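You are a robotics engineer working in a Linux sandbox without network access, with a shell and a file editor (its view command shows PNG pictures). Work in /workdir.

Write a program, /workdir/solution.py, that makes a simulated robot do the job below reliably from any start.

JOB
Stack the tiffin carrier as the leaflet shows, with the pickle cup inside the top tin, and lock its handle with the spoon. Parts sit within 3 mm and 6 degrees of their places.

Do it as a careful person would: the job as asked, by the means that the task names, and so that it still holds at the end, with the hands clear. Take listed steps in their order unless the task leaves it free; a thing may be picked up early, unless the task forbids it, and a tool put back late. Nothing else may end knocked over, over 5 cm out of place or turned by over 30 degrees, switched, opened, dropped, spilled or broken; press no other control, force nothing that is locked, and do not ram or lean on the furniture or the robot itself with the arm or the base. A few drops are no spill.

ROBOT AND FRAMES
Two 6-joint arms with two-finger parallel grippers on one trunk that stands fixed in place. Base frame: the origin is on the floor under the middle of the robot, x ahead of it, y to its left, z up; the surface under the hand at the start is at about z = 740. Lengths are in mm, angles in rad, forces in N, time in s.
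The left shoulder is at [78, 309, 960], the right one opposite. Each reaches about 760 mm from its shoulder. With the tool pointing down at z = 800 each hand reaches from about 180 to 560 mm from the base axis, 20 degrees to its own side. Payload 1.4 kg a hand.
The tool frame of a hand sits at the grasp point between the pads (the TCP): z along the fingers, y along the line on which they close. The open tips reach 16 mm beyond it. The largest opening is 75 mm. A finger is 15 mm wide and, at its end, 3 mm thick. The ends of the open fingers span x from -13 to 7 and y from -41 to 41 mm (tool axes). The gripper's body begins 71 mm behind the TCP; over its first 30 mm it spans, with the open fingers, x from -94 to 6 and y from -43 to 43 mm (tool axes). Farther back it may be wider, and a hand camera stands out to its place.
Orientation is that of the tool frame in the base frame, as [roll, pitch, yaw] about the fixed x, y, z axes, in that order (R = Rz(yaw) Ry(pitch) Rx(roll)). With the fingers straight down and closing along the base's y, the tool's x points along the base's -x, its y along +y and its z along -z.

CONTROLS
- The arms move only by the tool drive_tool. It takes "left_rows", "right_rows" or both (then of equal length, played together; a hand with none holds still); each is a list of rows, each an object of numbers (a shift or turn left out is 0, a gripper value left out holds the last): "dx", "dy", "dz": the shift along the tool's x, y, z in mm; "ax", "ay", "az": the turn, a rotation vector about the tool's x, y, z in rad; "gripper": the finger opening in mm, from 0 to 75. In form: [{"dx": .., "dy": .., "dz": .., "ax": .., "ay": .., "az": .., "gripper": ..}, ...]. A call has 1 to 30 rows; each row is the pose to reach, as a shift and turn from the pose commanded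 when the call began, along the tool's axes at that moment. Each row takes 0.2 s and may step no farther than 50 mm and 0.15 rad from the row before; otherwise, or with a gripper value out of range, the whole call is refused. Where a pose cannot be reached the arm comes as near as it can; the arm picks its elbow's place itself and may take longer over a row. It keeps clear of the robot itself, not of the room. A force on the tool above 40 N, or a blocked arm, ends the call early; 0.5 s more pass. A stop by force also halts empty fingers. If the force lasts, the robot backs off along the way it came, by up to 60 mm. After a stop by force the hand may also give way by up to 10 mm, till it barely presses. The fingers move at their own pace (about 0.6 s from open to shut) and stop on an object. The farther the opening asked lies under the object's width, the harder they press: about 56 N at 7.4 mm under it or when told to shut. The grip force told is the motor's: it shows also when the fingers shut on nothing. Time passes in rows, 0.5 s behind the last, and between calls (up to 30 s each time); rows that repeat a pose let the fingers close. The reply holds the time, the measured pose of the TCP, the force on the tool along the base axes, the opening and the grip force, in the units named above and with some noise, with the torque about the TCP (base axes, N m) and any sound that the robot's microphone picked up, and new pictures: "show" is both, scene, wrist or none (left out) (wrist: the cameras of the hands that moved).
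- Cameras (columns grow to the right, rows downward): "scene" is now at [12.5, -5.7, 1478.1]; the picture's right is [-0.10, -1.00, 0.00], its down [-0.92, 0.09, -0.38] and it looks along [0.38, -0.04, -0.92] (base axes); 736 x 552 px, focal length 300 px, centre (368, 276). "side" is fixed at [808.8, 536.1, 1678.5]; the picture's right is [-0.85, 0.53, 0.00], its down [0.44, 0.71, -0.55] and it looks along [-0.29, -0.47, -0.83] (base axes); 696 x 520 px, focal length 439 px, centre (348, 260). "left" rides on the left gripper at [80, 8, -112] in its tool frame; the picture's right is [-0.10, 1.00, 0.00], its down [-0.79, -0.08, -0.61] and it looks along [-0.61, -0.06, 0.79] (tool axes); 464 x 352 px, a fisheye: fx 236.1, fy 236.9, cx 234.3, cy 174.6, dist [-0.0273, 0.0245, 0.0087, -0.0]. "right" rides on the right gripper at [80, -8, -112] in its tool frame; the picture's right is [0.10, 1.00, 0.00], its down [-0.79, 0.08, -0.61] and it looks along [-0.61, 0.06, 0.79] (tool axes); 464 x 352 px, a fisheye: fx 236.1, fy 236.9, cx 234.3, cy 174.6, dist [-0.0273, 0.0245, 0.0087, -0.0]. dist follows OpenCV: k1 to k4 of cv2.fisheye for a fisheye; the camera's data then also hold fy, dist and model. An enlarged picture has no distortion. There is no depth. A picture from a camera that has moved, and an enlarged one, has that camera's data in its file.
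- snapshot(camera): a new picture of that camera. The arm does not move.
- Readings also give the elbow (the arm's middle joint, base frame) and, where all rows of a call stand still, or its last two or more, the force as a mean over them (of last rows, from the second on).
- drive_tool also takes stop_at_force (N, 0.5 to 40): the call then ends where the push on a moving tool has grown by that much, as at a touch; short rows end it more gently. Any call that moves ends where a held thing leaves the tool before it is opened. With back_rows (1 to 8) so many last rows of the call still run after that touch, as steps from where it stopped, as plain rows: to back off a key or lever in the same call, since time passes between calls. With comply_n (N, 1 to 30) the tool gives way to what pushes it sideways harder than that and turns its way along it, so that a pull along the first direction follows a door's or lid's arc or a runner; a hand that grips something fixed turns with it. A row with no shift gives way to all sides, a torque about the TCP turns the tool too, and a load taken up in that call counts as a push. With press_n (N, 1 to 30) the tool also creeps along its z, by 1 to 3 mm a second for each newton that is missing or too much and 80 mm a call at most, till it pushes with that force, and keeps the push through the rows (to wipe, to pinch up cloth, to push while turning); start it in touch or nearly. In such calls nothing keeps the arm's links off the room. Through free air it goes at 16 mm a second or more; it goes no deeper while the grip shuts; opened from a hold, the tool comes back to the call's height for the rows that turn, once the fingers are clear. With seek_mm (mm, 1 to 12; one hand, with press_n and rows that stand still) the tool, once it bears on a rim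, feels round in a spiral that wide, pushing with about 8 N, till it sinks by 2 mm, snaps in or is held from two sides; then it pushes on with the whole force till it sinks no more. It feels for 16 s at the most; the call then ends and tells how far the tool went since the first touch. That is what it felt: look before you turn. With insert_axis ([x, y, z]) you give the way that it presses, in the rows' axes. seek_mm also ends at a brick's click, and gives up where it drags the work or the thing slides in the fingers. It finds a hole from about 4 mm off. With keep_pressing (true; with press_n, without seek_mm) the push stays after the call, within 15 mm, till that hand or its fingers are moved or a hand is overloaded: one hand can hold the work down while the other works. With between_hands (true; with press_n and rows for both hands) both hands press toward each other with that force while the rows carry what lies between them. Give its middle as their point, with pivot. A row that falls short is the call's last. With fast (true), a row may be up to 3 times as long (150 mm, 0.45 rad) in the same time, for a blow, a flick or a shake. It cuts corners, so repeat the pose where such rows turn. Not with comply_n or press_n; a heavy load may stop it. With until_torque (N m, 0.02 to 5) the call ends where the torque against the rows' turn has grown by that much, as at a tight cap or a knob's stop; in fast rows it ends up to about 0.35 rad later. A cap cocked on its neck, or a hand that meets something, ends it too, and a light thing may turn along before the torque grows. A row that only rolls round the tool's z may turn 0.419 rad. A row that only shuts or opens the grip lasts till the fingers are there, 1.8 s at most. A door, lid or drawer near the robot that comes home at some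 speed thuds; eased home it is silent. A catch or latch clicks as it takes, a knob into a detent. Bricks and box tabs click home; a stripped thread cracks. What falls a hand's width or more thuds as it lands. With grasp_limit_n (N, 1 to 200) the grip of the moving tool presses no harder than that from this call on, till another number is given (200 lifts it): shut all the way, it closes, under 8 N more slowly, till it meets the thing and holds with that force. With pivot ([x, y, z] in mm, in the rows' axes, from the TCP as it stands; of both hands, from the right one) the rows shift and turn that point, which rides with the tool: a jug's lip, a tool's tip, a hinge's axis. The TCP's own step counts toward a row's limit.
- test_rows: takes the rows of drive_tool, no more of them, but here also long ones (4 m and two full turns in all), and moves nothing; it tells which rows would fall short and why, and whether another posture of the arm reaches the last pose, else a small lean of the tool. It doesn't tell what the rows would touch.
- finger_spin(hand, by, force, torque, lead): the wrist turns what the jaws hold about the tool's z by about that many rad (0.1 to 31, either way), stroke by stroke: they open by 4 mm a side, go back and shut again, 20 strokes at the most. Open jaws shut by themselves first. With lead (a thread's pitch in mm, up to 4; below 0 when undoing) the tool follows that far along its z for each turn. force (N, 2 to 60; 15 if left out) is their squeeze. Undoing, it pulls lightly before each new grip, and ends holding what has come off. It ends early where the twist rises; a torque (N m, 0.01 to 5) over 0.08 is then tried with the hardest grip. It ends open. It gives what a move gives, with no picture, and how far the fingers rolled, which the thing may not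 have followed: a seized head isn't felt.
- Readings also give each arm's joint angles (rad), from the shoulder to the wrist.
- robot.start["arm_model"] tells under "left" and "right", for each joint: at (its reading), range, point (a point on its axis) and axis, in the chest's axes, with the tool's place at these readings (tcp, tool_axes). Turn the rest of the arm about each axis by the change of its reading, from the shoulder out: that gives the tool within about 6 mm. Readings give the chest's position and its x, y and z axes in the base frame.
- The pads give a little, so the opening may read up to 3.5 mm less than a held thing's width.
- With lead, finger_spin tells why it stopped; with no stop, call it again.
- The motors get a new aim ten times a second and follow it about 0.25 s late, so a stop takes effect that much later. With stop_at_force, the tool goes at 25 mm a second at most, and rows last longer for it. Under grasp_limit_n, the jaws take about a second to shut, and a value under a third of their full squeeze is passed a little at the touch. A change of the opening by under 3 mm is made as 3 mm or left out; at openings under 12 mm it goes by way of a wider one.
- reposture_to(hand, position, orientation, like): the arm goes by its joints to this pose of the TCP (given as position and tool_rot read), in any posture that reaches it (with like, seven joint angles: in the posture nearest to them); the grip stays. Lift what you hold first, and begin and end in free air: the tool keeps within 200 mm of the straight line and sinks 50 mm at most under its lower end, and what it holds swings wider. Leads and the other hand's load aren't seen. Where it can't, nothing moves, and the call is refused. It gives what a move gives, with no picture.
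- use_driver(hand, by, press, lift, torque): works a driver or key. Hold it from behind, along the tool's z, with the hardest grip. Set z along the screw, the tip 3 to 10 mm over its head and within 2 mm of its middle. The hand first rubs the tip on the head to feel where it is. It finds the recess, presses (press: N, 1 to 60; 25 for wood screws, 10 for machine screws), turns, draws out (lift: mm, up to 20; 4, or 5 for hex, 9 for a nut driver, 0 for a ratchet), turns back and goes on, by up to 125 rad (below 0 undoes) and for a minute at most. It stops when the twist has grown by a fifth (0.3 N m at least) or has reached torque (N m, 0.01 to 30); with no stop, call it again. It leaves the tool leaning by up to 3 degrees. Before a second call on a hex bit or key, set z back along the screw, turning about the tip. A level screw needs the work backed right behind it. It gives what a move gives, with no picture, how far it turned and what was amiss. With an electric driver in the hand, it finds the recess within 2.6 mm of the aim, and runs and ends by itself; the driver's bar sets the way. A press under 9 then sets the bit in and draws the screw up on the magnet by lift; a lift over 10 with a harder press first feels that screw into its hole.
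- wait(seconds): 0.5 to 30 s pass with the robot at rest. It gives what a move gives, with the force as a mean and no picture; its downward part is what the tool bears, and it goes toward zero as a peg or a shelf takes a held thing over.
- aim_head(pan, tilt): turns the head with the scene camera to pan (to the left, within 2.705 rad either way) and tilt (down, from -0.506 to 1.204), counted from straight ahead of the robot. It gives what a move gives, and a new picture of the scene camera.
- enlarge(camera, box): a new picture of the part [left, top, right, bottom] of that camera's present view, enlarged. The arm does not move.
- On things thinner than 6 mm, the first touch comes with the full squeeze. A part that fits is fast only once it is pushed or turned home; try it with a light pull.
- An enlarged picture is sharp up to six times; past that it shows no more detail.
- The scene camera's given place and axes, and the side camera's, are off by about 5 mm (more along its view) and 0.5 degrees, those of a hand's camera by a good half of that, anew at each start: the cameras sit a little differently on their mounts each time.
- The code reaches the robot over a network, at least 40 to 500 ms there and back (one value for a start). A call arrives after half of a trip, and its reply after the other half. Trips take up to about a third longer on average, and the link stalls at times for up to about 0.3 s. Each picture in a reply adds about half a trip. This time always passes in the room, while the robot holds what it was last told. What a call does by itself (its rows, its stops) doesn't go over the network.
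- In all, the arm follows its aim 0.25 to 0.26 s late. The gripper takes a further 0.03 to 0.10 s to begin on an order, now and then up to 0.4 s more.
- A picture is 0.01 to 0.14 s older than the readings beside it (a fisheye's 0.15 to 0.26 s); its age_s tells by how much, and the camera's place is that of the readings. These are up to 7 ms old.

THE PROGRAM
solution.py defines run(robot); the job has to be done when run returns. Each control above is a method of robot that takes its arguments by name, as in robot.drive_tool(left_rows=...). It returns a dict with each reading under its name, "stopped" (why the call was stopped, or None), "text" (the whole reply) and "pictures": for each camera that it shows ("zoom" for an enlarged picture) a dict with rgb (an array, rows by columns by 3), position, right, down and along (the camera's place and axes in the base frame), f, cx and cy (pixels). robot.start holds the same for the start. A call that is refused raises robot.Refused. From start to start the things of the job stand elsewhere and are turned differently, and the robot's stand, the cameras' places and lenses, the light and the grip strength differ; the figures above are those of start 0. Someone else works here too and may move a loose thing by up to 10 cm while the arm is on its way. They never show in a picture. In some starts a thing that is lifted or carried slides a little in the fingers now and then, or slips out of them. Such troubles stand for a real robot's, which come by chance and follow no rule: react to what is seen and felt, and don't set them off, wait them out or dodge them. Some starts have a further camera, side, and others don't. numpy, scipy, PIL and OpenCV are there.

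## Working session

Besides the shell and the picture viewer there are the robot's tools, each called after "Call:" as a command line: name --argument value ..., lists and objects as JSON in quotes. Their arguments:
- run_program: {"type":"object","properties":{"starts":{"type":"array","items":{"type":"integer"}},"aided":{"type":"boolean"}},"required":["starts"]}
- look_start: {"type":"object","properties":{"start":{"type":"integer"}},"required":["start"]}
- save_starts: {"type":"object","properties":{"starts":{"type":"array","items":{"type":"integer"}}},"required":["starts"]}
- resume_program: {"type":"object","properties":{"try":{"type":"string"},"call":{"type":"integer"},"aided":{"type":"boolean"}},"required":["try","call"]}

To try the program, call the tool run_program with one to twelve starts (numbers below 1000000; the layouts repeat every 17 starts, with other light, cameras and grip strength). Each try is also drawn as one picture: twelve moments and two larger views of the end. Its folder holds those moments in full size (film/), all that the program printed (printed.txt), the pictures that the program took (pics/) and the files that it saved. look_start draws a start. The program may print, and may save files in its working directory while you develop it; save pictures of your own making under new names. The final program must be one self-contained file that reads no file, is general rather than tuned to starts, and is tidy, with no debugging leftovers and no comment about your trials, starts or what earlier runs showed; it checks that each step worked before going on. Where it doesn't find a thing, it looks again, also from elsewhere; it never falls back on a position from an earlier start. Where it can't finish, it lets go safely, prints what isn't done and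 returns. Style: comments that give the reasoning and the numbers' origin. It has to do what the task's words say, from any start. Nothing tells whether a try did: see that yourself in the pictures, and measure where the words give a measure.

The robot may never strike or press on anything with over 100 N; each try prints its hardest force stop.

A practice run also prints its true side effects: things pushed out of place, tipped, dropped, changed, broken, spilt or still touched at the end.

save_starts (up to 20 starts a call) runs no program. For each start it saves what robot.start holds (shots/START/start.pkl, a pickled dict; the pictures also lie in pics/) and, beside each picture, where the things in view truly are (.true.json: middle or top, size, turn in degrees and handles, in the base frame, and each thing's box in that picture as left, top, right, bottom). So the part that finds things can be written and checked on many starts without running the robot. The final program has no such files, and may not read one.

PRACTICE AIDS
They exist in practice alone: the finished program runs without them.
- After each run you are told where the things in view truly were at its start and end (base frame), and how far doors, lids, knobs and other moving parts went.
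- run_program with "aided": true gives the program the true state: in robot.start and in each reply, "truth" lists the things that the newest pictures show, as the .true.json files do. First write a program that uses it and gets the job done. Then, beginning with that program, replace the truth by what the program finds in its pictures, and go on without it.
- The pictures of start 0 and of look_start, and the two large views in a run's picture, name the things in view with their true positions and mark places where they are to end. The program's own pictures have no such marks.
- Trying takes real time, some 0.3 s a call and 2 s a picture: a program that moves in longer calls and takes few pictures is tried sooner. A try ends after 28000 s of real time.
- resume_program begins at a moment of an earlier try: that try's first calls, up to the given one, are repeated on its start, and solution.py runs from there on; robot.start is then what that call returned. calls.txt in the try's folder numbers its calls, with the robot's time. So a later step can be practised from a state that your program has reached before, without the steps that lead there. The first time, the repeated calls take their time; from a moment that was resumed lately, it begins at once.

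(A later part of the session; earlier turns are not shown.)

```bash
cd /workdir; cat src/60_job.py | head -520
```

```text
# --------------------------------------------------------------------- job

# Ways to a goal are lists of stops: a shift from the goal, in its axes, and the mm allowed there.
ON_TO_TABLE = [(48 * Z, np.inf), (14 * Z, 2.5)]

# Held by its shank, the spoon goes in till the fingers near the handle, 49 mm short of home.
# Its tip comes over the handle's end 102 mm before that, and to the first post 91 mm before.
THREADED = pose((49, 0, 1.2))  # from its seat, in the middle of the window
THREADING = [(149 * X + 6 * Z, np.inf), (110 * X + 2 * Z, 1.0), (95 * X, 0.7), (84 * X, 1.3),
             (65 * X, 1.8), (33 * X, 2.5), (0 * X, 2.5)]
# In the frame's axes, where the left hand looks on meanwhile: so that it hides nothing from the
# head, and sees the shank against the table, from 50 degrees further round.
WITNESS = pose((-62, 43, 318), tool_axes(-20 * DEG, 36 * DEG, 40 * DEG))
CUP_SQUEEZE = 20  # N; the thin cup would give under the full grip


def way_down(kind, z):
    """The way to a seat at height z in the frame."""
    clear = POST_TOP - z  # how high the part must be held to pass over the posts
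    if kind == "lid":
        # It passes the posts by under 2 mm, so it comes in between them from the far side,
        # where its round edge finds the gap. Its plug is 18 mm deep, and tight for the last 8.
        return [(62 * Y + 48 * Z, np.inf), (26 * Y + 26 * Z, 2.0), (23 * Z, 1.0), (12 * Z, 2.5)]
    if kind == "tin":  # its foot passes the posts' tips, then its lugs, 29 mm up, take them
        stops = [(clear + 28, np.inf), (clear + 6, 0.9), (clear - 18, 1.5),
                 *[(h, 2.0) for h in np.arange(clear - 55, 25, -50)], (9, 1.5)]
    elif kind == "cup":
        stops = [(clear + 12, np.inf), (50, 2.0), (22, 1.2), (5, 0.8)]
    else:
        stops = [(clear + 28, np.inf), (clear + 5, 0.8), (clear - 8, 1.8), (6, 1.8)]
    return [(height * Z, slack) for height, slack in stops]


class Move:
    """One way to bring a part to a goal, and what it costs; its stops are in the base axes."""

    def __init__(self, cost=np.inf, part=None, hand=None, grasp=None, goal=None):
        self.cost, self.part, self.hand, self.grasp, self.goal = cost, part, hand, grasp, goal
        self.stops, self.stacking = ON_TO_TABLE, False

    @property
    def lift(self):
        """How far the part is first raised; one that sits badly goes back to its first stop."""
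        if self.stacking and self.part.distance(self.goal) < 40:
            return Z * (self.stops[0][0][2] + self.goal[2, 3] - self.part.place[2, 3])
        return Z * (48 if self.part.kind == "frame" else 30)  # the heavy frame sags

    def has_route(self, solids):
        tool = self.grasp.tool
        return route(self.hand, shifted(self.part.place @ tool, self.lift),
                     shifted(self.goal @ tool, self.stops[0][0]),
                     laden_balls(self.grasp.width, self.part.kind, inv(tool)), solids) is not None


def cheapest(moves):
    return min(moves, key=lambda move: move.cost, default=Move())


class Job:
    def __init__(self, robot):
        self.rig = Rig(robot)
        self.arms = self.rig.arms
        self.bench = Bench(self.rig)
        self.site = None
        self.presses = 0  # on the lid now in work
        self.tried = []  # the grasps used on this layer; a retry rather takes another

    # Planning

    def arrivals(self, kind, goal, solids, stops):
        """For each hand and family of grasps: (cost, grasp) for setting a part down at goal."""
        entry = np.array([goal[:3, :3] @ shift for shift, _ in stops])
        watched = shifted(goal, entry[1])
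        # The share of its edges that the gripper may well hide from the head camera.
        bearable = {"lid": 0.55, "cup": 1.0}.get(kind, 0.4)

        def further_cost(hand, grasp):
            tool = watched @ grasp.tool
            bodies = [apply(tool, body) for body in gripper_bodies(grasp.width)]
            drawn = Drawn(kind, watched, self.bench.plan.view, bodies + link_bodies(hand, tool))
            hidden = (1 - len(drawn.pixels) / drawn.total) / bearable
            return grasp.cost + hidden**4 if hidden < 1.25 else np.inf

        return {(hand, family): found for hand in self.arms for family, found
                in best_by_family(hand, kind, goal, solids, entry, further_cost).items()}

    def direct_moves(self, part, goal, arrivals, solids):
        """The moves to goal in a single grasp, best first."""
        moves = []
        for hand in self.arms:
            for family, (cost, grasp) in best_by_family(hand, part.kind, part.place, solids).items():
                if (hand, family) in arrivals:
                    more, twin = arrivals[hand, family]
                    more += 1.5 * self.tried.count((part.kind, hand, family))
                    moves.append(Move(cost + more, part, hand, grasp,
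                                      goal @ twin.tool @ inv(grasp.tool)))
        return sorted(moves, key=lambda move: move.cost)

    def move_aside(self, part, site, onward):
        """The best move to a free spot; onward(place) is the cost of going on from there."""
        bench = self.bench
        solids = bench.solids(part)
        hands = [hand for hand in self.arms if best_by_family(hand, part.kind, part.place, solids)]

        def awkwardness(spot):  # an arm is most at ease about 330 mm ahead of its foot
            return min((norm(spot - ARM_FOOT[hand] * [1, 0.8, 0] - [330, 0, TABLE])
                        for hand in hands), default=0)

        spots, best = [], Move()
        for spot in sorted(bench.free_spots(part, site), key=awkwardness):
            if len(spots) >= 8 or best.cost < 4 + 2 * len(spots):
                break
            if all(norm(spot - other) > 60 for other in spots):
                spots.append(spot)
                for yaw in [0] if part.kind in ROUND else np.arange(-180, 0, 30) * DEG:
                    goal = level(spot, yaw) @ (OFF_REST if part.kind == "spoon" else np.eye(4))
                    arrivals = self.arrivals(part.kind, goal, solids, ON_TO_TABLE)
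                    move = cheapest(self.direct_moves(part, goal, arrivals, solids))
                    if move.cost < best.cost:
                        move.cost += onward(goal)
                    if move.cost < best.cost and move.has_route(solids):
                        best = move
        return best

    def move_toward(self, part, goal, stops):
        """The move to goal, or to a spot where the part can be taken anew if that is easier."""
        solids = self.bench.solids(part)
        arrivals = self.arrivals(part.kind, goal, solids, stops)
        direct = Move()
        for move in self.direct_moves(part, goal, arrivals, solids)[:12]:
            move.stops = [(goal[:3, :3] @ shift, slack) for shift, slack in stops]
            move.stacking = stops is not ON_TO_TABLE
            if move.has_route(solids):
                direct = move
                break
        if direct.cost < 10:
            return direct
        detour = self.move_aside(part, goal, lambda place: 3 + cheapest(self.direct_moves(
            Part(part.kind, place), goal, arrivals, solids)).cost)
        return cheapest([direct, detour])

    def blockers(self, site):
        """Loose parts so near the site that the frame, or later the hand, would lack room."""
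        room = {"tin": 150, "lid": 140, "cup": 125, "handle": 165, "spoon": 0}
        return [part for part in self.bench.loose if part.distance(site) < room[part.kind]]

    def choose_site(self):
        """Where to stack: in reach of both hands, with the posts square to the head's sight.

        The camera judges depth worst, and that way the posts' tapered tips forgive the most.
        """
        bench = self.bench
        spoons = [solid for spoon in bench.parts_of("spoon")
                  for solid in part_solids("spoon", spoon.place)]

        def cost(site):
            x, y, _ = foot = site[:3, 3]
            low, high = (min(solid.distance(foot + Z * z) for solid in bench.fixtures)
                         for z in (15, 200))
            # For a spoon close to the robot's plate, the hand has to lean toward the stack.
            lacking = max([110 - low, 0] + [np.interp(spoon.place[0, 3], (205, 245), (178, 110))
                                            - spoon.distance(foot + Z * 15) for spoon in spoons])
            reach = np.hypot(x - 60, abs(y) + 300)  # of the farther arm
            return ((max(reach - 410, 0) / 22) ** 2 + (max(350 - x, 0) / 20) ** 2
                    + (lacking / 27) ** 4 + (max(200 - high, 0) / 15) ** 2
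                    + 2.5 * len(self.blockers(site)))

        return min((bench.facing_head(np.array([x, y, TABLE]))
                    for x in range(320, 500, 10) for y in range(-140, 141, 10)), key=cost)

    # Looking

    def edge_on(self, arm, part):
        """Whether a strong lean has brought the hand's camera down to the plane of the rim."""
        sight = self.rig.camera(arm.hand)[:3, 3] - apply(part.place, Z[None] * HEIGHT["tin"])[0]
        return part.kind == "tin" and unit(sight) @ part.place[:3, 2] < np.sin(8 * DEG)

    def sight_part(self, arm, part, span):
        """Learns from the hand's camera where the tool truly is against a standing part."""
        if self.edge_on(arm, part):
            return
        hiding = arm.bodies(fingers_only=True)
        if arm.load:
            hiding.append(Part(arm.load.kind, arm.tool @ arm.load.in_hand).body)
        view = self.rig.enlarged(arm.hand, part.body, span / 2 + 4)
        fit = locate(self.bench.model(part), part.place, view, span,
                     riders=self.bench.hiders(part), bodies=hiding)
        if not (fit.good and arm.seen_at(part.place @ inv(fit.place) @ arm.tool)):
            raise Setback(f"the {part.kind} isn't where it was")

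    def sight_load(self, arm):
        """Learns from the hand's camera how the load sits in the fingers."""
        load = arm.load
        if arm.opening < load.grasp.width / 2:
            raise Setback(f"the {load.kind} has slipped out")
        part = Part(load.kind, arm.tool @ load.in_hand)
        # The cup's rim shows well only against the table, so it is taken to sit as it was gripped.
        if part.kind != "cup" and not self.edge_on(arm, part):
            view = self.rig.enlarged(arm.hand, part.body, 10)
            fit = locate(part.kind, part.place, view, 14, turn=14 * DEG,
                         bodies=arm.bodies(fingers_only=True))
            if fit.good:
                load.in_hand = inv(arm.tool) @ fit.place

    def watch(self, arm, arrived, stacking):
        """Learns where the load truly is, and the frame if stacking.

        On arrival the tool may be some centimetres off; after that it strays but little.
        """
        load, bench = arm.load, self.bench
        span, spread = (32, spreads(20, 6, 4, 5)) if arrived else (10, spreads(10, 2.5, 1.5, 3))
        # The head camera judges the height and tilt of small parts poorly. Past the cup and the
        # handle, the hand's own camera sees the stack; the spoon has the other hand as a witness.
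        by_hand = stacking and load.kind in ("cup", "handle")
        witnessed = stacking and load.kind == "spoon"
        if arrived or by_hand:
            self.sight_load(arm)
        if by_hand:
            self.sight_part(arm, bench.stack[-1], span)
            if load.kind == "cup":
                return
            spread = spreads(10, 0.8, 0.4, 5)
        part = Part(load.kind, arm.tool @ load.in_hand)
        points = np.vstack([part.body, bench.frame.body]) if stacking else part.body
        view = self.rig.enlarged("scene", points, span)
        riders = [apply(inv(part.place), body) for body in arm.bodies()]
        # With a post behind the hand, a search for the frame's turn would go astray.
        fit = locate(bench.model(part), part.place, view, span, spread,
                     0 if part.kind == "frame" else 9 * DEG, riders + bench.hiders(part))
        if witnessed and fit.good:
            fit = self.witness(fit.place, view, riders, arrived)
        if not (fit.good and arm.seen_at(fit.place @ inv(load.in_hand))):
            if arrived:
                raise Setback(f"the {load.kind} isn't seen in the hand")
            self.watch(arm, True, stacking)  # it may have slid in the fingers
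        elif stacking:
            hands = [body for each in self.arms.values() for body in each.bodies()]
            fit = locate("frame", bench.frame.place, view, 8, spreads(4, 0.01, 0.001, 0.6), 0,
                         bench.hiders(bench.frame), hands + [Part(load.kind, fit.place).body])
            if fit.share > 0.6 and fit.seen > 0.15:
                bench.frame.place = fit.place
            elif arrived and fit.share < 0.4:
                raise Setback("the frame isn't where it was")

    def post_witness(self):
        """Brings the left hand's camera to the stack, and learns its pose from the handle."""
        arm, bench = self.arms["left"], self.bench
        arm.travel(bench.frame.place @ WITNESS, bench.solids(), 75)
        self.sight_part(arm, bench.stack[-1], 36)

    def witness(self, place, head_view, riders, unsure):
        """The spoon's pose by the head's view and the left hand's together."""
        spoon = Part("spoon", place)
        bodies = [apply(place, body) for body in riders + self.bench.hiders(spoon)]
        view = self.rig.enlarged("left", spoon.body, 25 if unsure else 12)
        fingers = self.arms["left"].bodies(fingers_only=True)
        sights = [("spoon", head_view, bodies), ("spoon shank", view, bodies + fingers)]
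        return triangulate(place, sights, 16 if unsure else 6,
                           spreads(20, 10, 5, 5, roll=6 if unsure else 0.05))

    # Handling

    def park(self, arm):
        """Takes the arm out of the head camera's sight, but not beyond the table's edge."""
        side = np.sign(ARM_FOOT[arm.hand][1])
        edge = abs(self.bench.table[3 if side > 0 else 2])
        swing = side * np.arcsin(np.clip((edge - 335) / 304, 0.2, 0.9))
        tool = pose(ARM_FOOT[arm.hand] + rot(Z * swing) @ (200, 0, 30), tool_axes(swing, 0))
        if apart(arm.tool, tool) > 25:
            arm.travel(tool, self.bench.solids())

    def close_on(self, move, squeeze=200):
        """Comes down on the part by the hand's camera, and grips it."""
        arm, part, grasp = self.arms[move.hand], move.part, move.grasp
        self.tried.append((part.kind, move.hand, grasp.family))
        first, over, around = part.place @ grasp.tool @ grasp.way_in
        arm.travel(first, self.bench.solids(), grasp.opening)
        self.bench.forget(part)  # whatever happens now, it will have to be looked for anew
        landmark = part.kind == "cup" and self.bench.tin_round(part) or part
        self.sight_part(arm, landmark, 36)
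        reading = arm.reading_for(around)
        plate, balls = ROBOT[0], moved_balls(reading, gripper_balls(grasp.opening))
        if np.any(plate.distance(balls[:, :3]) < balls[:, 3]):
            # The robot keeps off its plate by the readings, so plan round where they put it.
            self.bench.fixtures.append(Solid(around @ inv(reading) @ plate.place, 0 * Z, plate.half))
            raise Setback("the robot's plate is in the way")
        for stop, slack in ((over, 2.0), (around, 1.2)):
            for _ in range(4):
                arm.glide(stop, slack=slack, loose=0 * Z)
                self.sight_part(arm, landmark, 10)
                if apart(arm.tool, stop) < 1.3 * slack:
                    break
            if apart(arm.tool, stop) > 3 * slack:
                raise Setback(f"the fingers don't get round the {part.kind}")
        arm.grip(0, grasp_limit_n=squeeze)
        if not grasp.width / 2 < arm.opening < grasp.width + 4:
            arm.grip(grasp.opening)
            raise Setback(f"the fingers missed the {part.kind}")
        arm.load = Load(part.kind, grasp, part.place, arm.reading_for(around))
        # What the tool was off its mark stays, save along the line on which the fingers close.
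        arm.load.in_hand = shifted(arm.load.in_hand, (inv(arm.tool) @ around)[:3, 3] * [1, 0, 1])
        return arm

    def guide(self, arm, goal, stops, stacking):
        """Brings the load through its stops, looking and correcting at each.

        Returns the goal, which goes with the frame if that is nudged on the way.
        """
        load, frame = arm.load, self.bench.frame
        stood = frame.place
        # What counts is the end that goes in first, across the way that it goes.
        spoon = load.kind == "spoon"
        lead, way = pose(-100 * X * spoon), goal[:3, 0] if spoon else Z
        for index, (shift, slack) in enumerate(stops):
            stop = inv(stood) @ shifted(goal, shift)
            for _ in range(4):
                arm.glide(frame.place @ stop @ inv(load.in_hand), 7, slack * (1 - 0.35 * spoon), way)
                self.watch(arm, False, stacking)
                miss = apart(arm.tool @ load.in_hand @ lead, frame.place @ stop @ lead, way)
                # Once it is lined up, a wide miss means that it is caught, and mustn't be forced.
                caught = index > 0 and miss > 5.5 or frame.distance(stood) > 9
                if miss < 1.3 * slack or caught:
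                    break
            if miss > 3 * slack or caught:
                raise Setback(f"the {load.kind} doesn't line up with its place")
        return frame.place @ inv(stood) @ goal

    def carry(self, move):
        """Takes the part to its goal and lets it go there."""
        kind, stacking = move.part.kind, move.stacking
        arm = self.close_on(move, CUP_SQUEEZE if kind == "cup" else 200)
        arm.glide(shifted(arm.tool, move.lift))
        self.sight_load(arm)
        outside = shifted(move.goal, move.stops[0][0]) @ inv(arm.load.in_hand)
        arm.travel(outside, self.bench.solids(move.part))
        if kind == "spoon" and stacking:
            self.thread(arm, move, outside)
            return
        self.watch(arm, True, stacking)
        self.lower(arm, self.guide(arm, move.goal, move.stops[1:], stacking))
        if stacking and kind == "lid":
            self.press_lid(arm)
        self.let_go(arm, outside)
        if not stacking:
            move.part.place = move.goal
            if kind != "frame":
                self.bench.loose.append(move.part)

    def lower(self, arm, goal):
        """Sets the load down; the soft arm's aim goes a little further, so that it surely stands."""
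        arm.glide(shifted(goal, -2.5 * Z) @ inv(arm.load.in_hand), stride=4)

    def thread(self, arm, move, outside):
        """Puts the spoon through the first window, and tips it till it all but hangs there."""
        self.post_witness()
        self.watch(arm, True, False)
        # By the head alone, the tip may be some millimetres nearer to the handle than it seems.
        before = move.stops[1][0] + 6 * move.goal[:3, 0]
        arm.glide(shifted(move.goal, before) @ inv(arm.load.in_hand))
        arm.load.way_out = outside
        self.watch(arm, True, True)
        self.guide(arm, move.goal, move.stops[1:], True)
        window = self.bench.frame.place @ pose((POST_X, 0, SILL + WINDOW / 2))
        arm.load.origin = None
        arm.glide(window @ pose(0 * Z, rot(12 * DEG * Y)) @ inv(window) @ arm.tool, 7)
        self.let_go(arm)

    def centre_cup(self, cup):
        """Shifts the cup to the middle of its tin, just off the floor."""
        goal, solids = matched("cup", self.bench.seat(), cup.place), self.bench.solids()

        def further_cost(hand, grasp):
            return grasp.cost + strain(hand, (goal @ grasp.tool @ grasp.way_in)[None],
                                       gripper_balls(grasp.opening), solids)[0]

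        move = cheapest(
            Move(cost + 1.5 * self.tried.count(("cup", hand, family)), cup, hand, grasp)
            for hand in self.arms for family, (cost, grasp)
            in best_by_family(hand, "cup", cup.place, solids, None, further_cost).items())
        if move.part is None:
            raise Setback("the fingers have no room round the cup")
        arm = self.close_on(move, CUP_SQUEEZE)
        arm.glide(shifted(arm.tool, 6 * Z))
        self.lower(arm, self.guide(arm, goal, [(5 * Z, 0.7)], True))
        self.let_go(arm, shifted(arm.tool, 80 * Z))

    def press_lid(self, arm):
        """A lid takes up to 25 N; the joints' friction may add to that, so a retry is harder."""
        self.presses += 1
        arm.load.origin = None  # pulling it out now would lift the tin with it
        arm.press_down(27 if self.presses == 1 else 35)

    def let_go(self, arm, away=None):
        grasp, arm.load = arm.load.grasp, None
        arm.grip(grasp.opening)
        arm.glide(shifted(arm.tool @ grasp.way_in[1], 8 * Z), 15)
        if away is not None and away[2, 3] > arm.tool[2, 3]:
            arm.glide(away, 20)

    # The steps

    def prepare(self):
        for arm in self.arms.values():
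            sure = arm.measure_mount()
            self.park(arm)
            if not sure:
                arm.measure_mount()
        self.bench.first_survey()
        self.search("spoon")  # it bears on the site
        self.site = self.choose_site()

    def set_out_frame(self):
        """One move toward having the frame stand on the site; tells if it already does."""
        site, frame = self.site, self.bench.frame
        shift, turn = offset(site, frame.place)
        if norm(shift) < 20 and norm(turn) < 12 * DEG:
            return True
        moves = [self.move_aside(part, site, lambda place: 0) for part in self.blockers(site)]
        move = cheapest(moves or [self.move_toward(frame, site, ON_TO_TABLE)])
        if move.part is None:
            raise Setback("no way to move the frame into reach")
        self.carry(move)
        return False

    def search(self, kind):
        """The loose parts of a kind. The hands look for any that the head can't see."""
        bench = self.bench
        bench.find_loose()
        for hand, y in (("right", -40), ("left", 190), ("right", -300), ("left", 450)):
            if not bench.parts_of(kind):
                arm = self.arms[hand]
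                arm.travel(pose((255, y, 985), tool_axes(0, -10 * DEG)), bench.solids(), 75)
                # The readings leave the camera some degrees off; a known part tells by how much.
                known = [part for part in bench.loose + (bench.stack[-1:] or [bench.frame])
                         if part.kind != "cup"]
                for part in sorted(known, key=lambda part: part.distance(arm.tool))[:3]:
                    with contextlib.suppress(Setback):
                        self.sight_part(arm, part, 36)
                        break
                bench.find_under(hand, kind)
                self.park(arm)
        return bench.parts_of(kind)

    def add_layer(self, tried):
        """One move toward having the next layer seated; tells if it already is."""
        bench = self.bench
        kind, z = LAYERS[len(bench.layers)]
        top = bench.next_layer() if tried else None
        if top and bench.accept(top):
            self.presses, self.tried = 0, []
            return True
        if top and kind == "cup":
            self.centre_cup(top)
            return False
        if tried and not top and bench.cup_has_slid():
            return False
        parts = [top] if top else self.search(kind)
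        if not top and not bench.layers and not self.set_out_frame():
            return False
        seat, stops = bench.seat(), way_down(kind, z)
        move = cheapest(self.move_toward(part, seat, stops) for part in parts)
        if move.part is None:
            raise Setback(f"no {kind} is in view and in reach")
        if top and kind == "lid" and top.place[2, 3] < seat[2, 3] + 11 and tilt_of(top.place) < 5 * DEG:
            arm = self.close_on(move)  # it is in the tin, but not home
            self.press_lid(arm)
            self.let_go(arm, shifted(arm.tool, seat[:3, :3] @ stops[0][0]))
        else:
            self.carry(move)
        return False

    def lock(self, tried):
        """One move toward having the spoon through both posts; tells if it already is."""
        bench = self.bench
        spoon, seat = tried and bench.spoon_in_posts(), bench.spoon_seat()
        if spoon:
            (along, across, _), turn = offset(np.eye(4), inv(seat) @ spoon.place)
            # The windows leave it 1.3 mm of play to each side.
            if abs(along) < 1.3 and abs(across) < 2.2 and norm(turn[1:]) < 2.5 * DEG:
                return True
            self.slide_home(spoon, seat)
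            return False
        move = cheapest(self.move_toward(spoon, seat @ THREADED, THREADING)
                        for spoon in self.search("spoon"))
        if move.part is None:
            raise Setback("the spoon isn't in view and in reach")
        self.carry(move)
        return False

    def slide_home(self, spoon, seat):
        """Steers the spoon into the second post, pinching its bowl so lightly that it pivots."""
        self.post_witness()
        fit = self.witness(spoon.place, self.rig.enlarged("scene", spoon.body, 12), [], True)
        spoon.place = fit.place
        move = cheapest(Move(cost, spoon, "right", grasp, seat) for cost, grasp in best_by_family(
            "right", "bowl", spoon.place, self.bench.solids(), None, lambda _, g: g.cost).values())
        if move.part is None or not fit.good:
            raise Setback("the spoon's bowl isn't in view and in reach")
        arm = self.close_on(move, 8)
        arm.load.origin = None
        self.sight_load(arm)
        self.watch(arm, False, True)
        post = POST_X - SPOON_SEAT[0, 3]
        roll = np.arctan2(spoon.place[2, 1], spoon.place[2, 2])
        righted = pose(-post * X, rot(X * np.clip(0, roll - 0.3, roll + 0.3)))

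        def lying():
            return inv(self.bench.spoon_seat()) @ arm.tool @ arm.load.in_hand

        # It rides on the first sill like a lever. Once it lies level, that sill's height is
        # known; then its tip is aimed at the second window, which it meets 23 mm short of home.
        sill = 0.0
        for stops in ([(47, 2.2)], [(29, 0.8), (16, 1.6), (0, 1.6)]):
            goal = (self.bench.spoon_seat()
                    @ pose((post, 0, sill), rot(Y * (1 - sill) / (2 * POST_X))) @ righted)
            self.guide(arm, goal, [(short * goal[:3, 0], slack) for short, slack in stops
                                   if short < lying()[0, 3] + 9], True)
            here = lying()
```

```bash
cd /workdir; sed -n 515,620p src/60_job.py; cat src/50_bench.py
```

```text
        for stops in ([(47, 2.2)], [(29, 0.8), (16, 1.6), (0, 1.6)]):
            goal = (self.bench.spoon_seat()
                    @ pose((post, 0, sill), rot(Y * (1 - sill) / (2 * POST_X))) @ righted)
            self.guide(arm, goal, [(short * goal[:3, 0], slack) for short, slack in stops
                                   if short < lying()[0, 3] + 9], True)
            here = lying()
            sill = np.clip(here[2, 3] + here[2, 0] * (post - here[0, 3]), -1.5, 1.5)
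        for _ in range(3):
            short = lying()[0, 3]
            if abs(short) < 0.7:
                break
            arm.glide(shifted(arm.tool, -short * seat[:3, 0]), slack=0.5, loose=0 * Z)
            self.watch(arm, False, True)
        self.let_go(arm)

    def recover(self):
        """Sets down whatever is held where it came from, and frees the hands."""
        arms = sorted(self.arms.values(), key=lambda arm: bool(arm.load))
        for arm in arms:
            load = arm.load
            if load and (load.origin is None or arm.opening < load.grasp.width / 2):
                arm.load = None
                arm.grip(load.grasp.opening)
            elif load and load.way_out is not None:
                arm.glide(load.way_out)
            safe = TABLE + POST_TOP + (55 if arm.load else 25)
            if arm.tool[2, 3] < safe or not arm.aim_is_sure:
                near = bool(self.bench.frame) and self.bench.frame.distance(arm.tool) < 130
                arm.rise_to(max(safe * near, arm.tool[2, 3] + (15 if near else 45)))
            if arm.load:
                self.park(arms[0])
                tool = load.origin @ inv(load.in_hand)
                frame = self.bench.frame if load.kind == "frame" else None
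                arm.travel(shifted(tool, Z * 45), self.bench.solids(frame))
                arm.shift, arm.skew = offset(load.origin_reading, load.origin @ load.grasp.tool)
                arm.glide(shifted(tool, Z * (30 if frame else 12)), slack=1.0)
                arm.follow([arm.reading_for(shifted(tool, -Z * 2))], 5, stop_at_force=15)
                self.let_go(arm)
                arm.rise_to(arm.tool[2, 3] + 30)

    def achieve(self, step):
        """Repeats a step, with a new look before each move, till it finds itself done."""
        setbacks, upset = 0, False
        for tries in range(16):
            try:
                if upset:
                    self.recover()
                    upset = False
                if tries:
                    for arm in self.arms.values():
                        self.park(arm)
                    self.bench.find_frame()
                if step(tries > 0):
                    return
            except (Setback, self.rig.robot.Refused) as setback:
                setbacks, upset = setbacks + 1, True
                if setbacks == 7:
                    raise
                print("Trying again:", setback)
        raise Setback("too many tries")

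    def finish(self):
        while len(self.bench.layers) < len(LAYERS):
            self.achieve(self.add_layer)
        self.achieve(self.lock)

    def give_up(self):
        """Frees and parks the hands. What can't be put back is lowered till it stands."""
        troubles = (Setback, self.rig.robot.Refused)
        with contextlib.suppress(*troubles):
            self.recover()
        for arm in self.arms.values():
            with contextlib.suppress(*troubles):
                if arm.load:
                    down = shifted(arm.reading, Z * (TABLE - arm.tool[2, 3]))
                    arm.follow([between(arm.reading, down, share)
                                for share in np.linspace(0.1, 1, 10)], 5, stop_at_force=12)
                    self.let_go(arm)
                self.park(arm)


def run(robot):
    job = None
    try:
        job = Job(robot)
        job.prepare()
        job.finish()
    except (Setback, robot.Refused) as setback:
        if job:
            job.give_up()
        left = [kind for kind, _ in LAYERS[len(job.bench.layers) if job else 0:]] + ["spoon"]
        print(f"Not done, as {setback}. Still to go on: {', '.join(left)}.")


# ------------------------------------------------------------------- bench
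# The leaflet's steps, each with the height of the seated part's foot over the table.

LAYERS = [("tin", 5.0), ("lid", 35.3), ("tin", 51.4), ("lid", 81.7), ("tin", 97.8),
          ("cup", 102.5), ("lid", 128.1), ("handle", 148.1)]
# The spoon lies on the windows' sills; the leaflet shows its shank centred on the stack.
SPOON_SEAT = pose((20, 0, SILL + SHANK_RADIUS))
PLATE = corners((35, 0, 850), (128, 445, 0))  # hides the table's near edge from the head


def hanging(pitch):
    """From its seat, the spoon with its bowl sunk till the first window's top holds it."""
    corner = np.array([POST_X - 1.5, 0, SILL + WINDOW]) - SPOON_SEAT[:3, 3]
    return pose(corner, rot(pitch * Y)) @ pose((-corner[0], 0, -SHANK_RADIUS))


class Part:
    def __init__(self, kind, place):
        self.kind, self.place = kind, place

    @property
    def body(self):
        return apply(self.place, part_body(self.kind))

    def distance(self, place):
        return norm(self.place[:2, 3] - place[:2, 3])


class Bench:
    """What is known of the table: where the parts are, and what the arms must keep off."""

    def __init__(self, rig):
        self.rig = rig
        self.frame, self.loose = None, []
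        self.layers = []  # the seated parts, in the frame's axes
        self.plan = Plan(rig.overview())
        self.table = self.plan.table_bounds()
        if self.table is None:
            raise Setback("the table isn't in view")
        # Walls may stand just beyond the table's edges.
        _, far, right, left = self.table
        self.fixtures = ROBOT + [block(far + 30, 2000, -2000, 2000, 0, 2000),
                                 block(-500, 2000, -2000, right - 40, 0, 2000),
                                 block(-500, 2000, left + 40, 2000, 0, 2000)]
        self.rest = []  # the spoon's rest, taken to be under the spoon where that is first seen

    @property
    def stack(self):
        return [Part(part.kind, self.frame.place @ part.place) for part in self.layers]

    def solids(self, without=None):
        """Obstacles: everything but one part."""
        parts = [part for part in [self.frame, *self.stack, *self.loose]
                 if part not in (None, without)]
        rest = [] if without and without.kind == "spoon" else self.rest
        return self.fixtures + rest + [solid for part in parts
                                       for solid in part_solids(part.kind, part.place)]

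    def stack_body(self, layers):
        """In the frame's axes, what so many layers hide of it; its posts stand outside them."""
        tops = [z + HEIGHT[kind] for kind, z in LAYERS[:layers] if kind in ("tin", "lid")]
        return [drum(RADIUS["tin"] + 0.5, 8, max(tops))] if tops else []

    def hiders(self, part):
        """In the part's axes, the bodies of the stack that may stand in front of it."""
        if part is self.frame:
            return self.stack_body(len(self.layers))
        if part.kind != "spoon" or part.place[2, 3] < TABLE + 100:
            return []
        bodies = [corners((x, 0, 165), (2, 7.5, 12)) for x in (-POST_X, POST_X)]
        bodies += [corners((0, 0, 190), (10, 33, 5)), corners((0, -28, 172), (10, 5, 19))]  # arch
        return [apply(inv(part.place) @ self.frame.place, body) for body in bodies]

    def tin_round(self, part):
        """The stacked tin in which this lid or cup has its foot, or None."""
        return next((tin for tin in self.stack if tin.kind == "tin" and part.kind in ROUND
                     and tin.distance(part.place) < 40
                     and 0 < part.place[2, 3] - tin.place[2, 3] < HEIGHT["tin"]), None)

    def model(self, part):
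        """In a tin, a part shows other edges than against the table."""
        return part.kind + " in tin" * bool(self.tin_round(part))

    def examine(self, kind, guess, span=22, spread=STANDING, turn=None, riders=(), camera="scene"):
        """A close look at what may be a part."""
        view = self.rig.enlarged(camera, Part(kind, guess).body, span + 14)
        turn = turn or (90 * DEG if kind in ("tin", "frame") else 8 * DEG)
        if kind == "spoon" and guess[2, 3] < TABLE + 30:  # is there wood under it?
            beside = corners((-5, 0, -8), (25, 11, 0))
            _, g, b = np.median(sample(view.rgb, view.project(apply(guess, beside))), axis=0)
            if g < 1.25 * b:
                guess = standing(kind, guess, view.eye, lying=OFF_REST)
        fit = locate(self.model(Part(kind, guess)), guess, view, span, spread, turn, riders,
                     [PLATE] if camera == "scene" else [])
        if kind in ("tin", "lid"):  # their rims are alike, so the colour inside has to agree
            inside = view.project(apply(fit.place, ring(35, HEIGHT[kind], 0)[:, :3]))
            if (np.median(sample(view.layers, inside)[:, TEAL]) > 8) != (kind == "lid"):
                return Fit(guess)
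        return fit

    def first_survey(self):
        """Finds the parts and tall things, and corrects the head camera's pose by them.

        The frame's posts show its tilt, and the parts' feet its height.
        """
        self.find_frame(UNLEVELLED)
        self.find_loose(UNLEVELLED)
        eye = self.rig.head[:3, 3]
        fix = pose(eye, turn_onto(self.frame.place[:3, 2], Z)) @ pose(-eye)
        feet = [(fix @ part.place)[2, 3] for part in [self.frame, *self.loose]
                if part.kind in ("frame", "tin", "lid")]
        fix = shifted(fix, Z * (TABLE - np.median(feet)))
        self.rig.head = self.plan.view.place = fix @ self.rig.head
        for part in [self.frame, *self.loose]:
            part.place = standing(part.kind, fix @ part.place, self.rig.head[:3, 3])
        for near, _, right, left in self.plan.tall_things(self.table):
            self.fixtures.append(block(near, 2000, right, left, TABLE, TABLE + 280))

    def find_loose(self, spread=STANDING):
        """Looks over the table; a part that lies where it was known to isn't examined anew."""
        self.plan = Plan(self.rig.overview())
        known, self.loose = self.loose, []
        wanted = [kind for kind, _ in LAYERS[len(self.layers):]] + ["spoon"]
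        guesses = {kind: self.plan.candidates(kind, wanted.count(kind) + 3)
                   for kind in ("lid", "tin", "handle", "cup", "spoon") if kind in wanted}
        self.loose = [part for part in known
                      if any(part.distance(guess) < 9 for guess in guesses.get(part.kind, ()))]
        for kind in guesses:
            for guess in guesses[kind]:
                if (len(self.parts_of(kind)) < wanted.count(kind)
                        and not self.behind_stack(guess)
                        and all(part.distance(guess) > 30 for part in self.loose)):
                    fit = self.examine(kind, guess, spread=spread)
                    if convincing(kind, fit):
                        self.loose.append(Part(kind, fit.place))
        self.note_rest()

    def find_under(self, hand, kind):
        """Looks for a part on the table under a hand's camera."""
        x, y, _ = eye = self.rig.camera(hand)[:3, 3]
        plan = Plan(self.rig.enlarged(hand, corners((x + 70, y, TABLE), (110, 330, 0)), 0))
        for guess in plan.candidates(kind, 3):
            fit = self.examine(kind, guess, spread=FREE, camera=hand)
            if convincing(kind, fit) and self.frame.distance(fit.place) > 60:
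                self.loose.append(Part(kind, standing(kind, fit.place, eye)))
                break
        self.note_rest()

    def behind_stack(self, place):
        view = self.plan.view
        bodies = self.stack_body(len(self.layers)) + [drum(RADIUS["frame"], 0, 8)]
        return view.covered(view.project(place[None, :3, 3]),
                            [apply(self.frame.place, body) for body in bodies])[0]

    def note_rest(self):
        for spoon in self.parts_of("spoon"):
            self.rest = self.rest or [Solid(spoon.place, (-5, 0, -9), (50, 20, 12))]

    def parts_of(self, kind):
        return [part for part in self.loose if part.kind == kind]

    def forget(self, part):
        self.loose = [other for other in self.loose if other is not part]

    def find_frame(self, spread=UPRIGHT):
        """Finds the frame; of its two like poses, that whose y points away from the head."""
        riders = self.stack_body(len(self.layers) + 1) if self.frame else []
        best = self.frame and self.examine("frame", self.frame.place, 20, spread, 30 * DEG, riders)
        if not best or best.share < 0.62:
            # It is new to us or has been moved: whatever tops it shows where to look.
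            self.plan = Plan(self.rig.overview())
            tops = [("frame", 0.0)] + [layer for layer in LAYERS[:len(self.layers) + 1]
                                       if layer[0] in ("tin", "lid")]
            for kind, lift in tops[-2:] if self.frame else tops[:1]:
                for guess in self.plan.candidates(kind, 5, lift):
                    if not best or best.share < 0.8:
                        fit = self.examine("frame", shifted(guess, -Z * lift), 22, spread,
                                           riders=riders)
                        best = fit if not best or fit.seen > best.seen else best
        if not best or not best.good:
            raise Setback("the frame isn't in view")
        place = matched("frame", best.place, self.facing_head(best.place[:3, 3]))
        self.frame = self.frame or Part("frame", place)
        self.frame.place = place

    def facing_head(self, spot):
        x, y, _ = spot - self.rig.head[:3, 3]
        return level(spot, np.arctan2(y, x) - np.pi / 2)

    def seat(self):
        """Where the next layer belongs. A tin has some play, and its lid and cup go by it."""
        kind, z = LAYERS[len(self.layers)]
        tins = [part.place[:3, 3] * [1, 1, 0] for part in self.layers if part.kind == "tin"]
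        play = tins[-1] * {"lid": 1, "cup": 0.5}.get(kind, 0) if tins else 0 * Z
        return self.frame.place @ pose(play + Z * z)

    def next_layer(self):
        """The next layer's part if it is on the stack, well seated or not; else None."""
        kind, seat = LAYERS[len(self.layers)][0], self.seat()
        span, spread = (32, spreads(50, 1, 1, 1)) if kind == "cup" else (15, FREE)
        for lift in (0,) if kind == "cup" else (0, 22):
            fit = self.examine(kind, shifted(seat, Z * lift), span, spread, 20 * DEG)
            if (fit.share > 0.6 and self.frame.distance(fit.place) < span
                    and fit.place[2, 3] > seat[2, 3] - 8):
                return Part(kind, matched(kind, fit.place, seat))
        return None

    def accept(self, part):
        """Counts the next layer's part as stacked if it is well within 3 mm and 6 degrees."""
        seat = self.seat()
        shift, turn = offset(seat, part.place)
        # Distance is what the camera judges worst, so the place is taken at the seat's height.
        place = standing(part.kind, part.place, self.rig.head[:3, 3], seat[2, 3])
        # Only the cup is free to stand off centre; what is down and level is held by its seat.
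        seated = (norm(offset(seat, place)[0]) < (2.0 if part.kind == "cup" else 3.8)
                  and shift[2] < (3.2 if part.kind == "handle" else 2.5)
                  and norm(turn[:2]) < (3 if part.kind == "handle" else 1.6) * DEG)
        if seated:
            self.layers.append(Part(part.kind, inv(self.frame.place) @ place))
        return seated

    def cup_has_slid(self):
        """If the cup is on top, looks whether it is still in place; if not, it is next again."""
        if not self.layers or self.layers[-1].kind != "cup":
            return False
        self.layers.pop()
        cup = self.next_layer()
        return not (cup and self.accept(cup))

    def spoon_seat(self):
        return self.frame.place @ SPOON_SEAT

    def spoon_in_posts(self):
        """The spoon if it is in a post's window, home or not; else None."""
        seat, best = self.spoon_seat(), Fit(None)
        # Through one window only, it hangs over the handle's end, and may tip the handle too.
        guesses = [seat @ pose(15 * X)] + [seat @ hanging(pitch * DEG) @ pose(55 * X)
                                           for pitch in (17, 26)]
        view = self.rig.enlarged("scene", np.vstack([Part("spoon", g).body for g in guesses]), 25)
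        for guess in guesses:
            bodies = [apply(guess, body) for body in self.hiders(Part("spoon", guess))]
            # Its shank has flats, and it comes to rest rolled 15 degrees to either side.
            for way, roll in itertools.product((-12, 12), (-15, 15)):
                fit = locate("spoon", guess @ pose(way * X, rot(roll * DEG * X)), view, 18,
                             spreads(50, 0.3, 0.3, 5, roll=8) if guess is guesses[0] else
                             spreads(50, 3, 1.5, 5, roll=8), 10 * DEG, bodies=bodies)
                best = fit if fit.seen > best.seen else best
            if best.share > 0.8:
                break
        return Part("spoon", best.place) if convincing("spoon", best) else None

    def free_spots(self, part, keep_off):
        """Places of bare table with room for the part, 190 mm or more from keep_off."""
        room = norm(part_body(part.kind)[:, :2]).max() + 22
        free = self.plan.free_radius()
        return [np.array([x, y, TABLE])
                for i, x in list(enumerate(Plan.XS))[::8] for j, y in list(enumerate(Plan.YS))[::8]
                if 250 < x < 620 and abs(y) < 640 and norm(keep_off[:2, 3] - (x, y)) > 190
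                and (free[i, j] > room or part.distance(pose((x, y, 0))) < 17)]


def convincing(kind, fit):
    return fit.share > (0.55 if kind == "spoon" else 0.68) and fit.seen > 0.45


def standing(kind, place, eye, floor=TABLE, lying=None):
    """The pose slid along the line of sight till the part stands level on a floor."""
    if lying is None:
        lying = np.eye(4) if kind != "spoon" else ON_REST if place[2, 3] > TABLE + 10 else OFF_REST
    rim = Z * HEIGHT[kind] * (kind in RADIUS)
    middle = apply(place, rim[None])[0]
    middle += (middle - eye) * (floor + lying[2, 3] - place[2, 3]) / (middle - eye)[2]
    return level((*middle[:2], floor), yaw_of(place)) @ lying


def matched(kind, place, other):
    """Of the poses that look alike by the part's symmetry, the one turned most like other."""
    turn = wrap(yaw_of(other) - yaw_of(place))
    return spun(place, turn if kind in ROUND else np.round(turn / np.pi) * np.pi)
```

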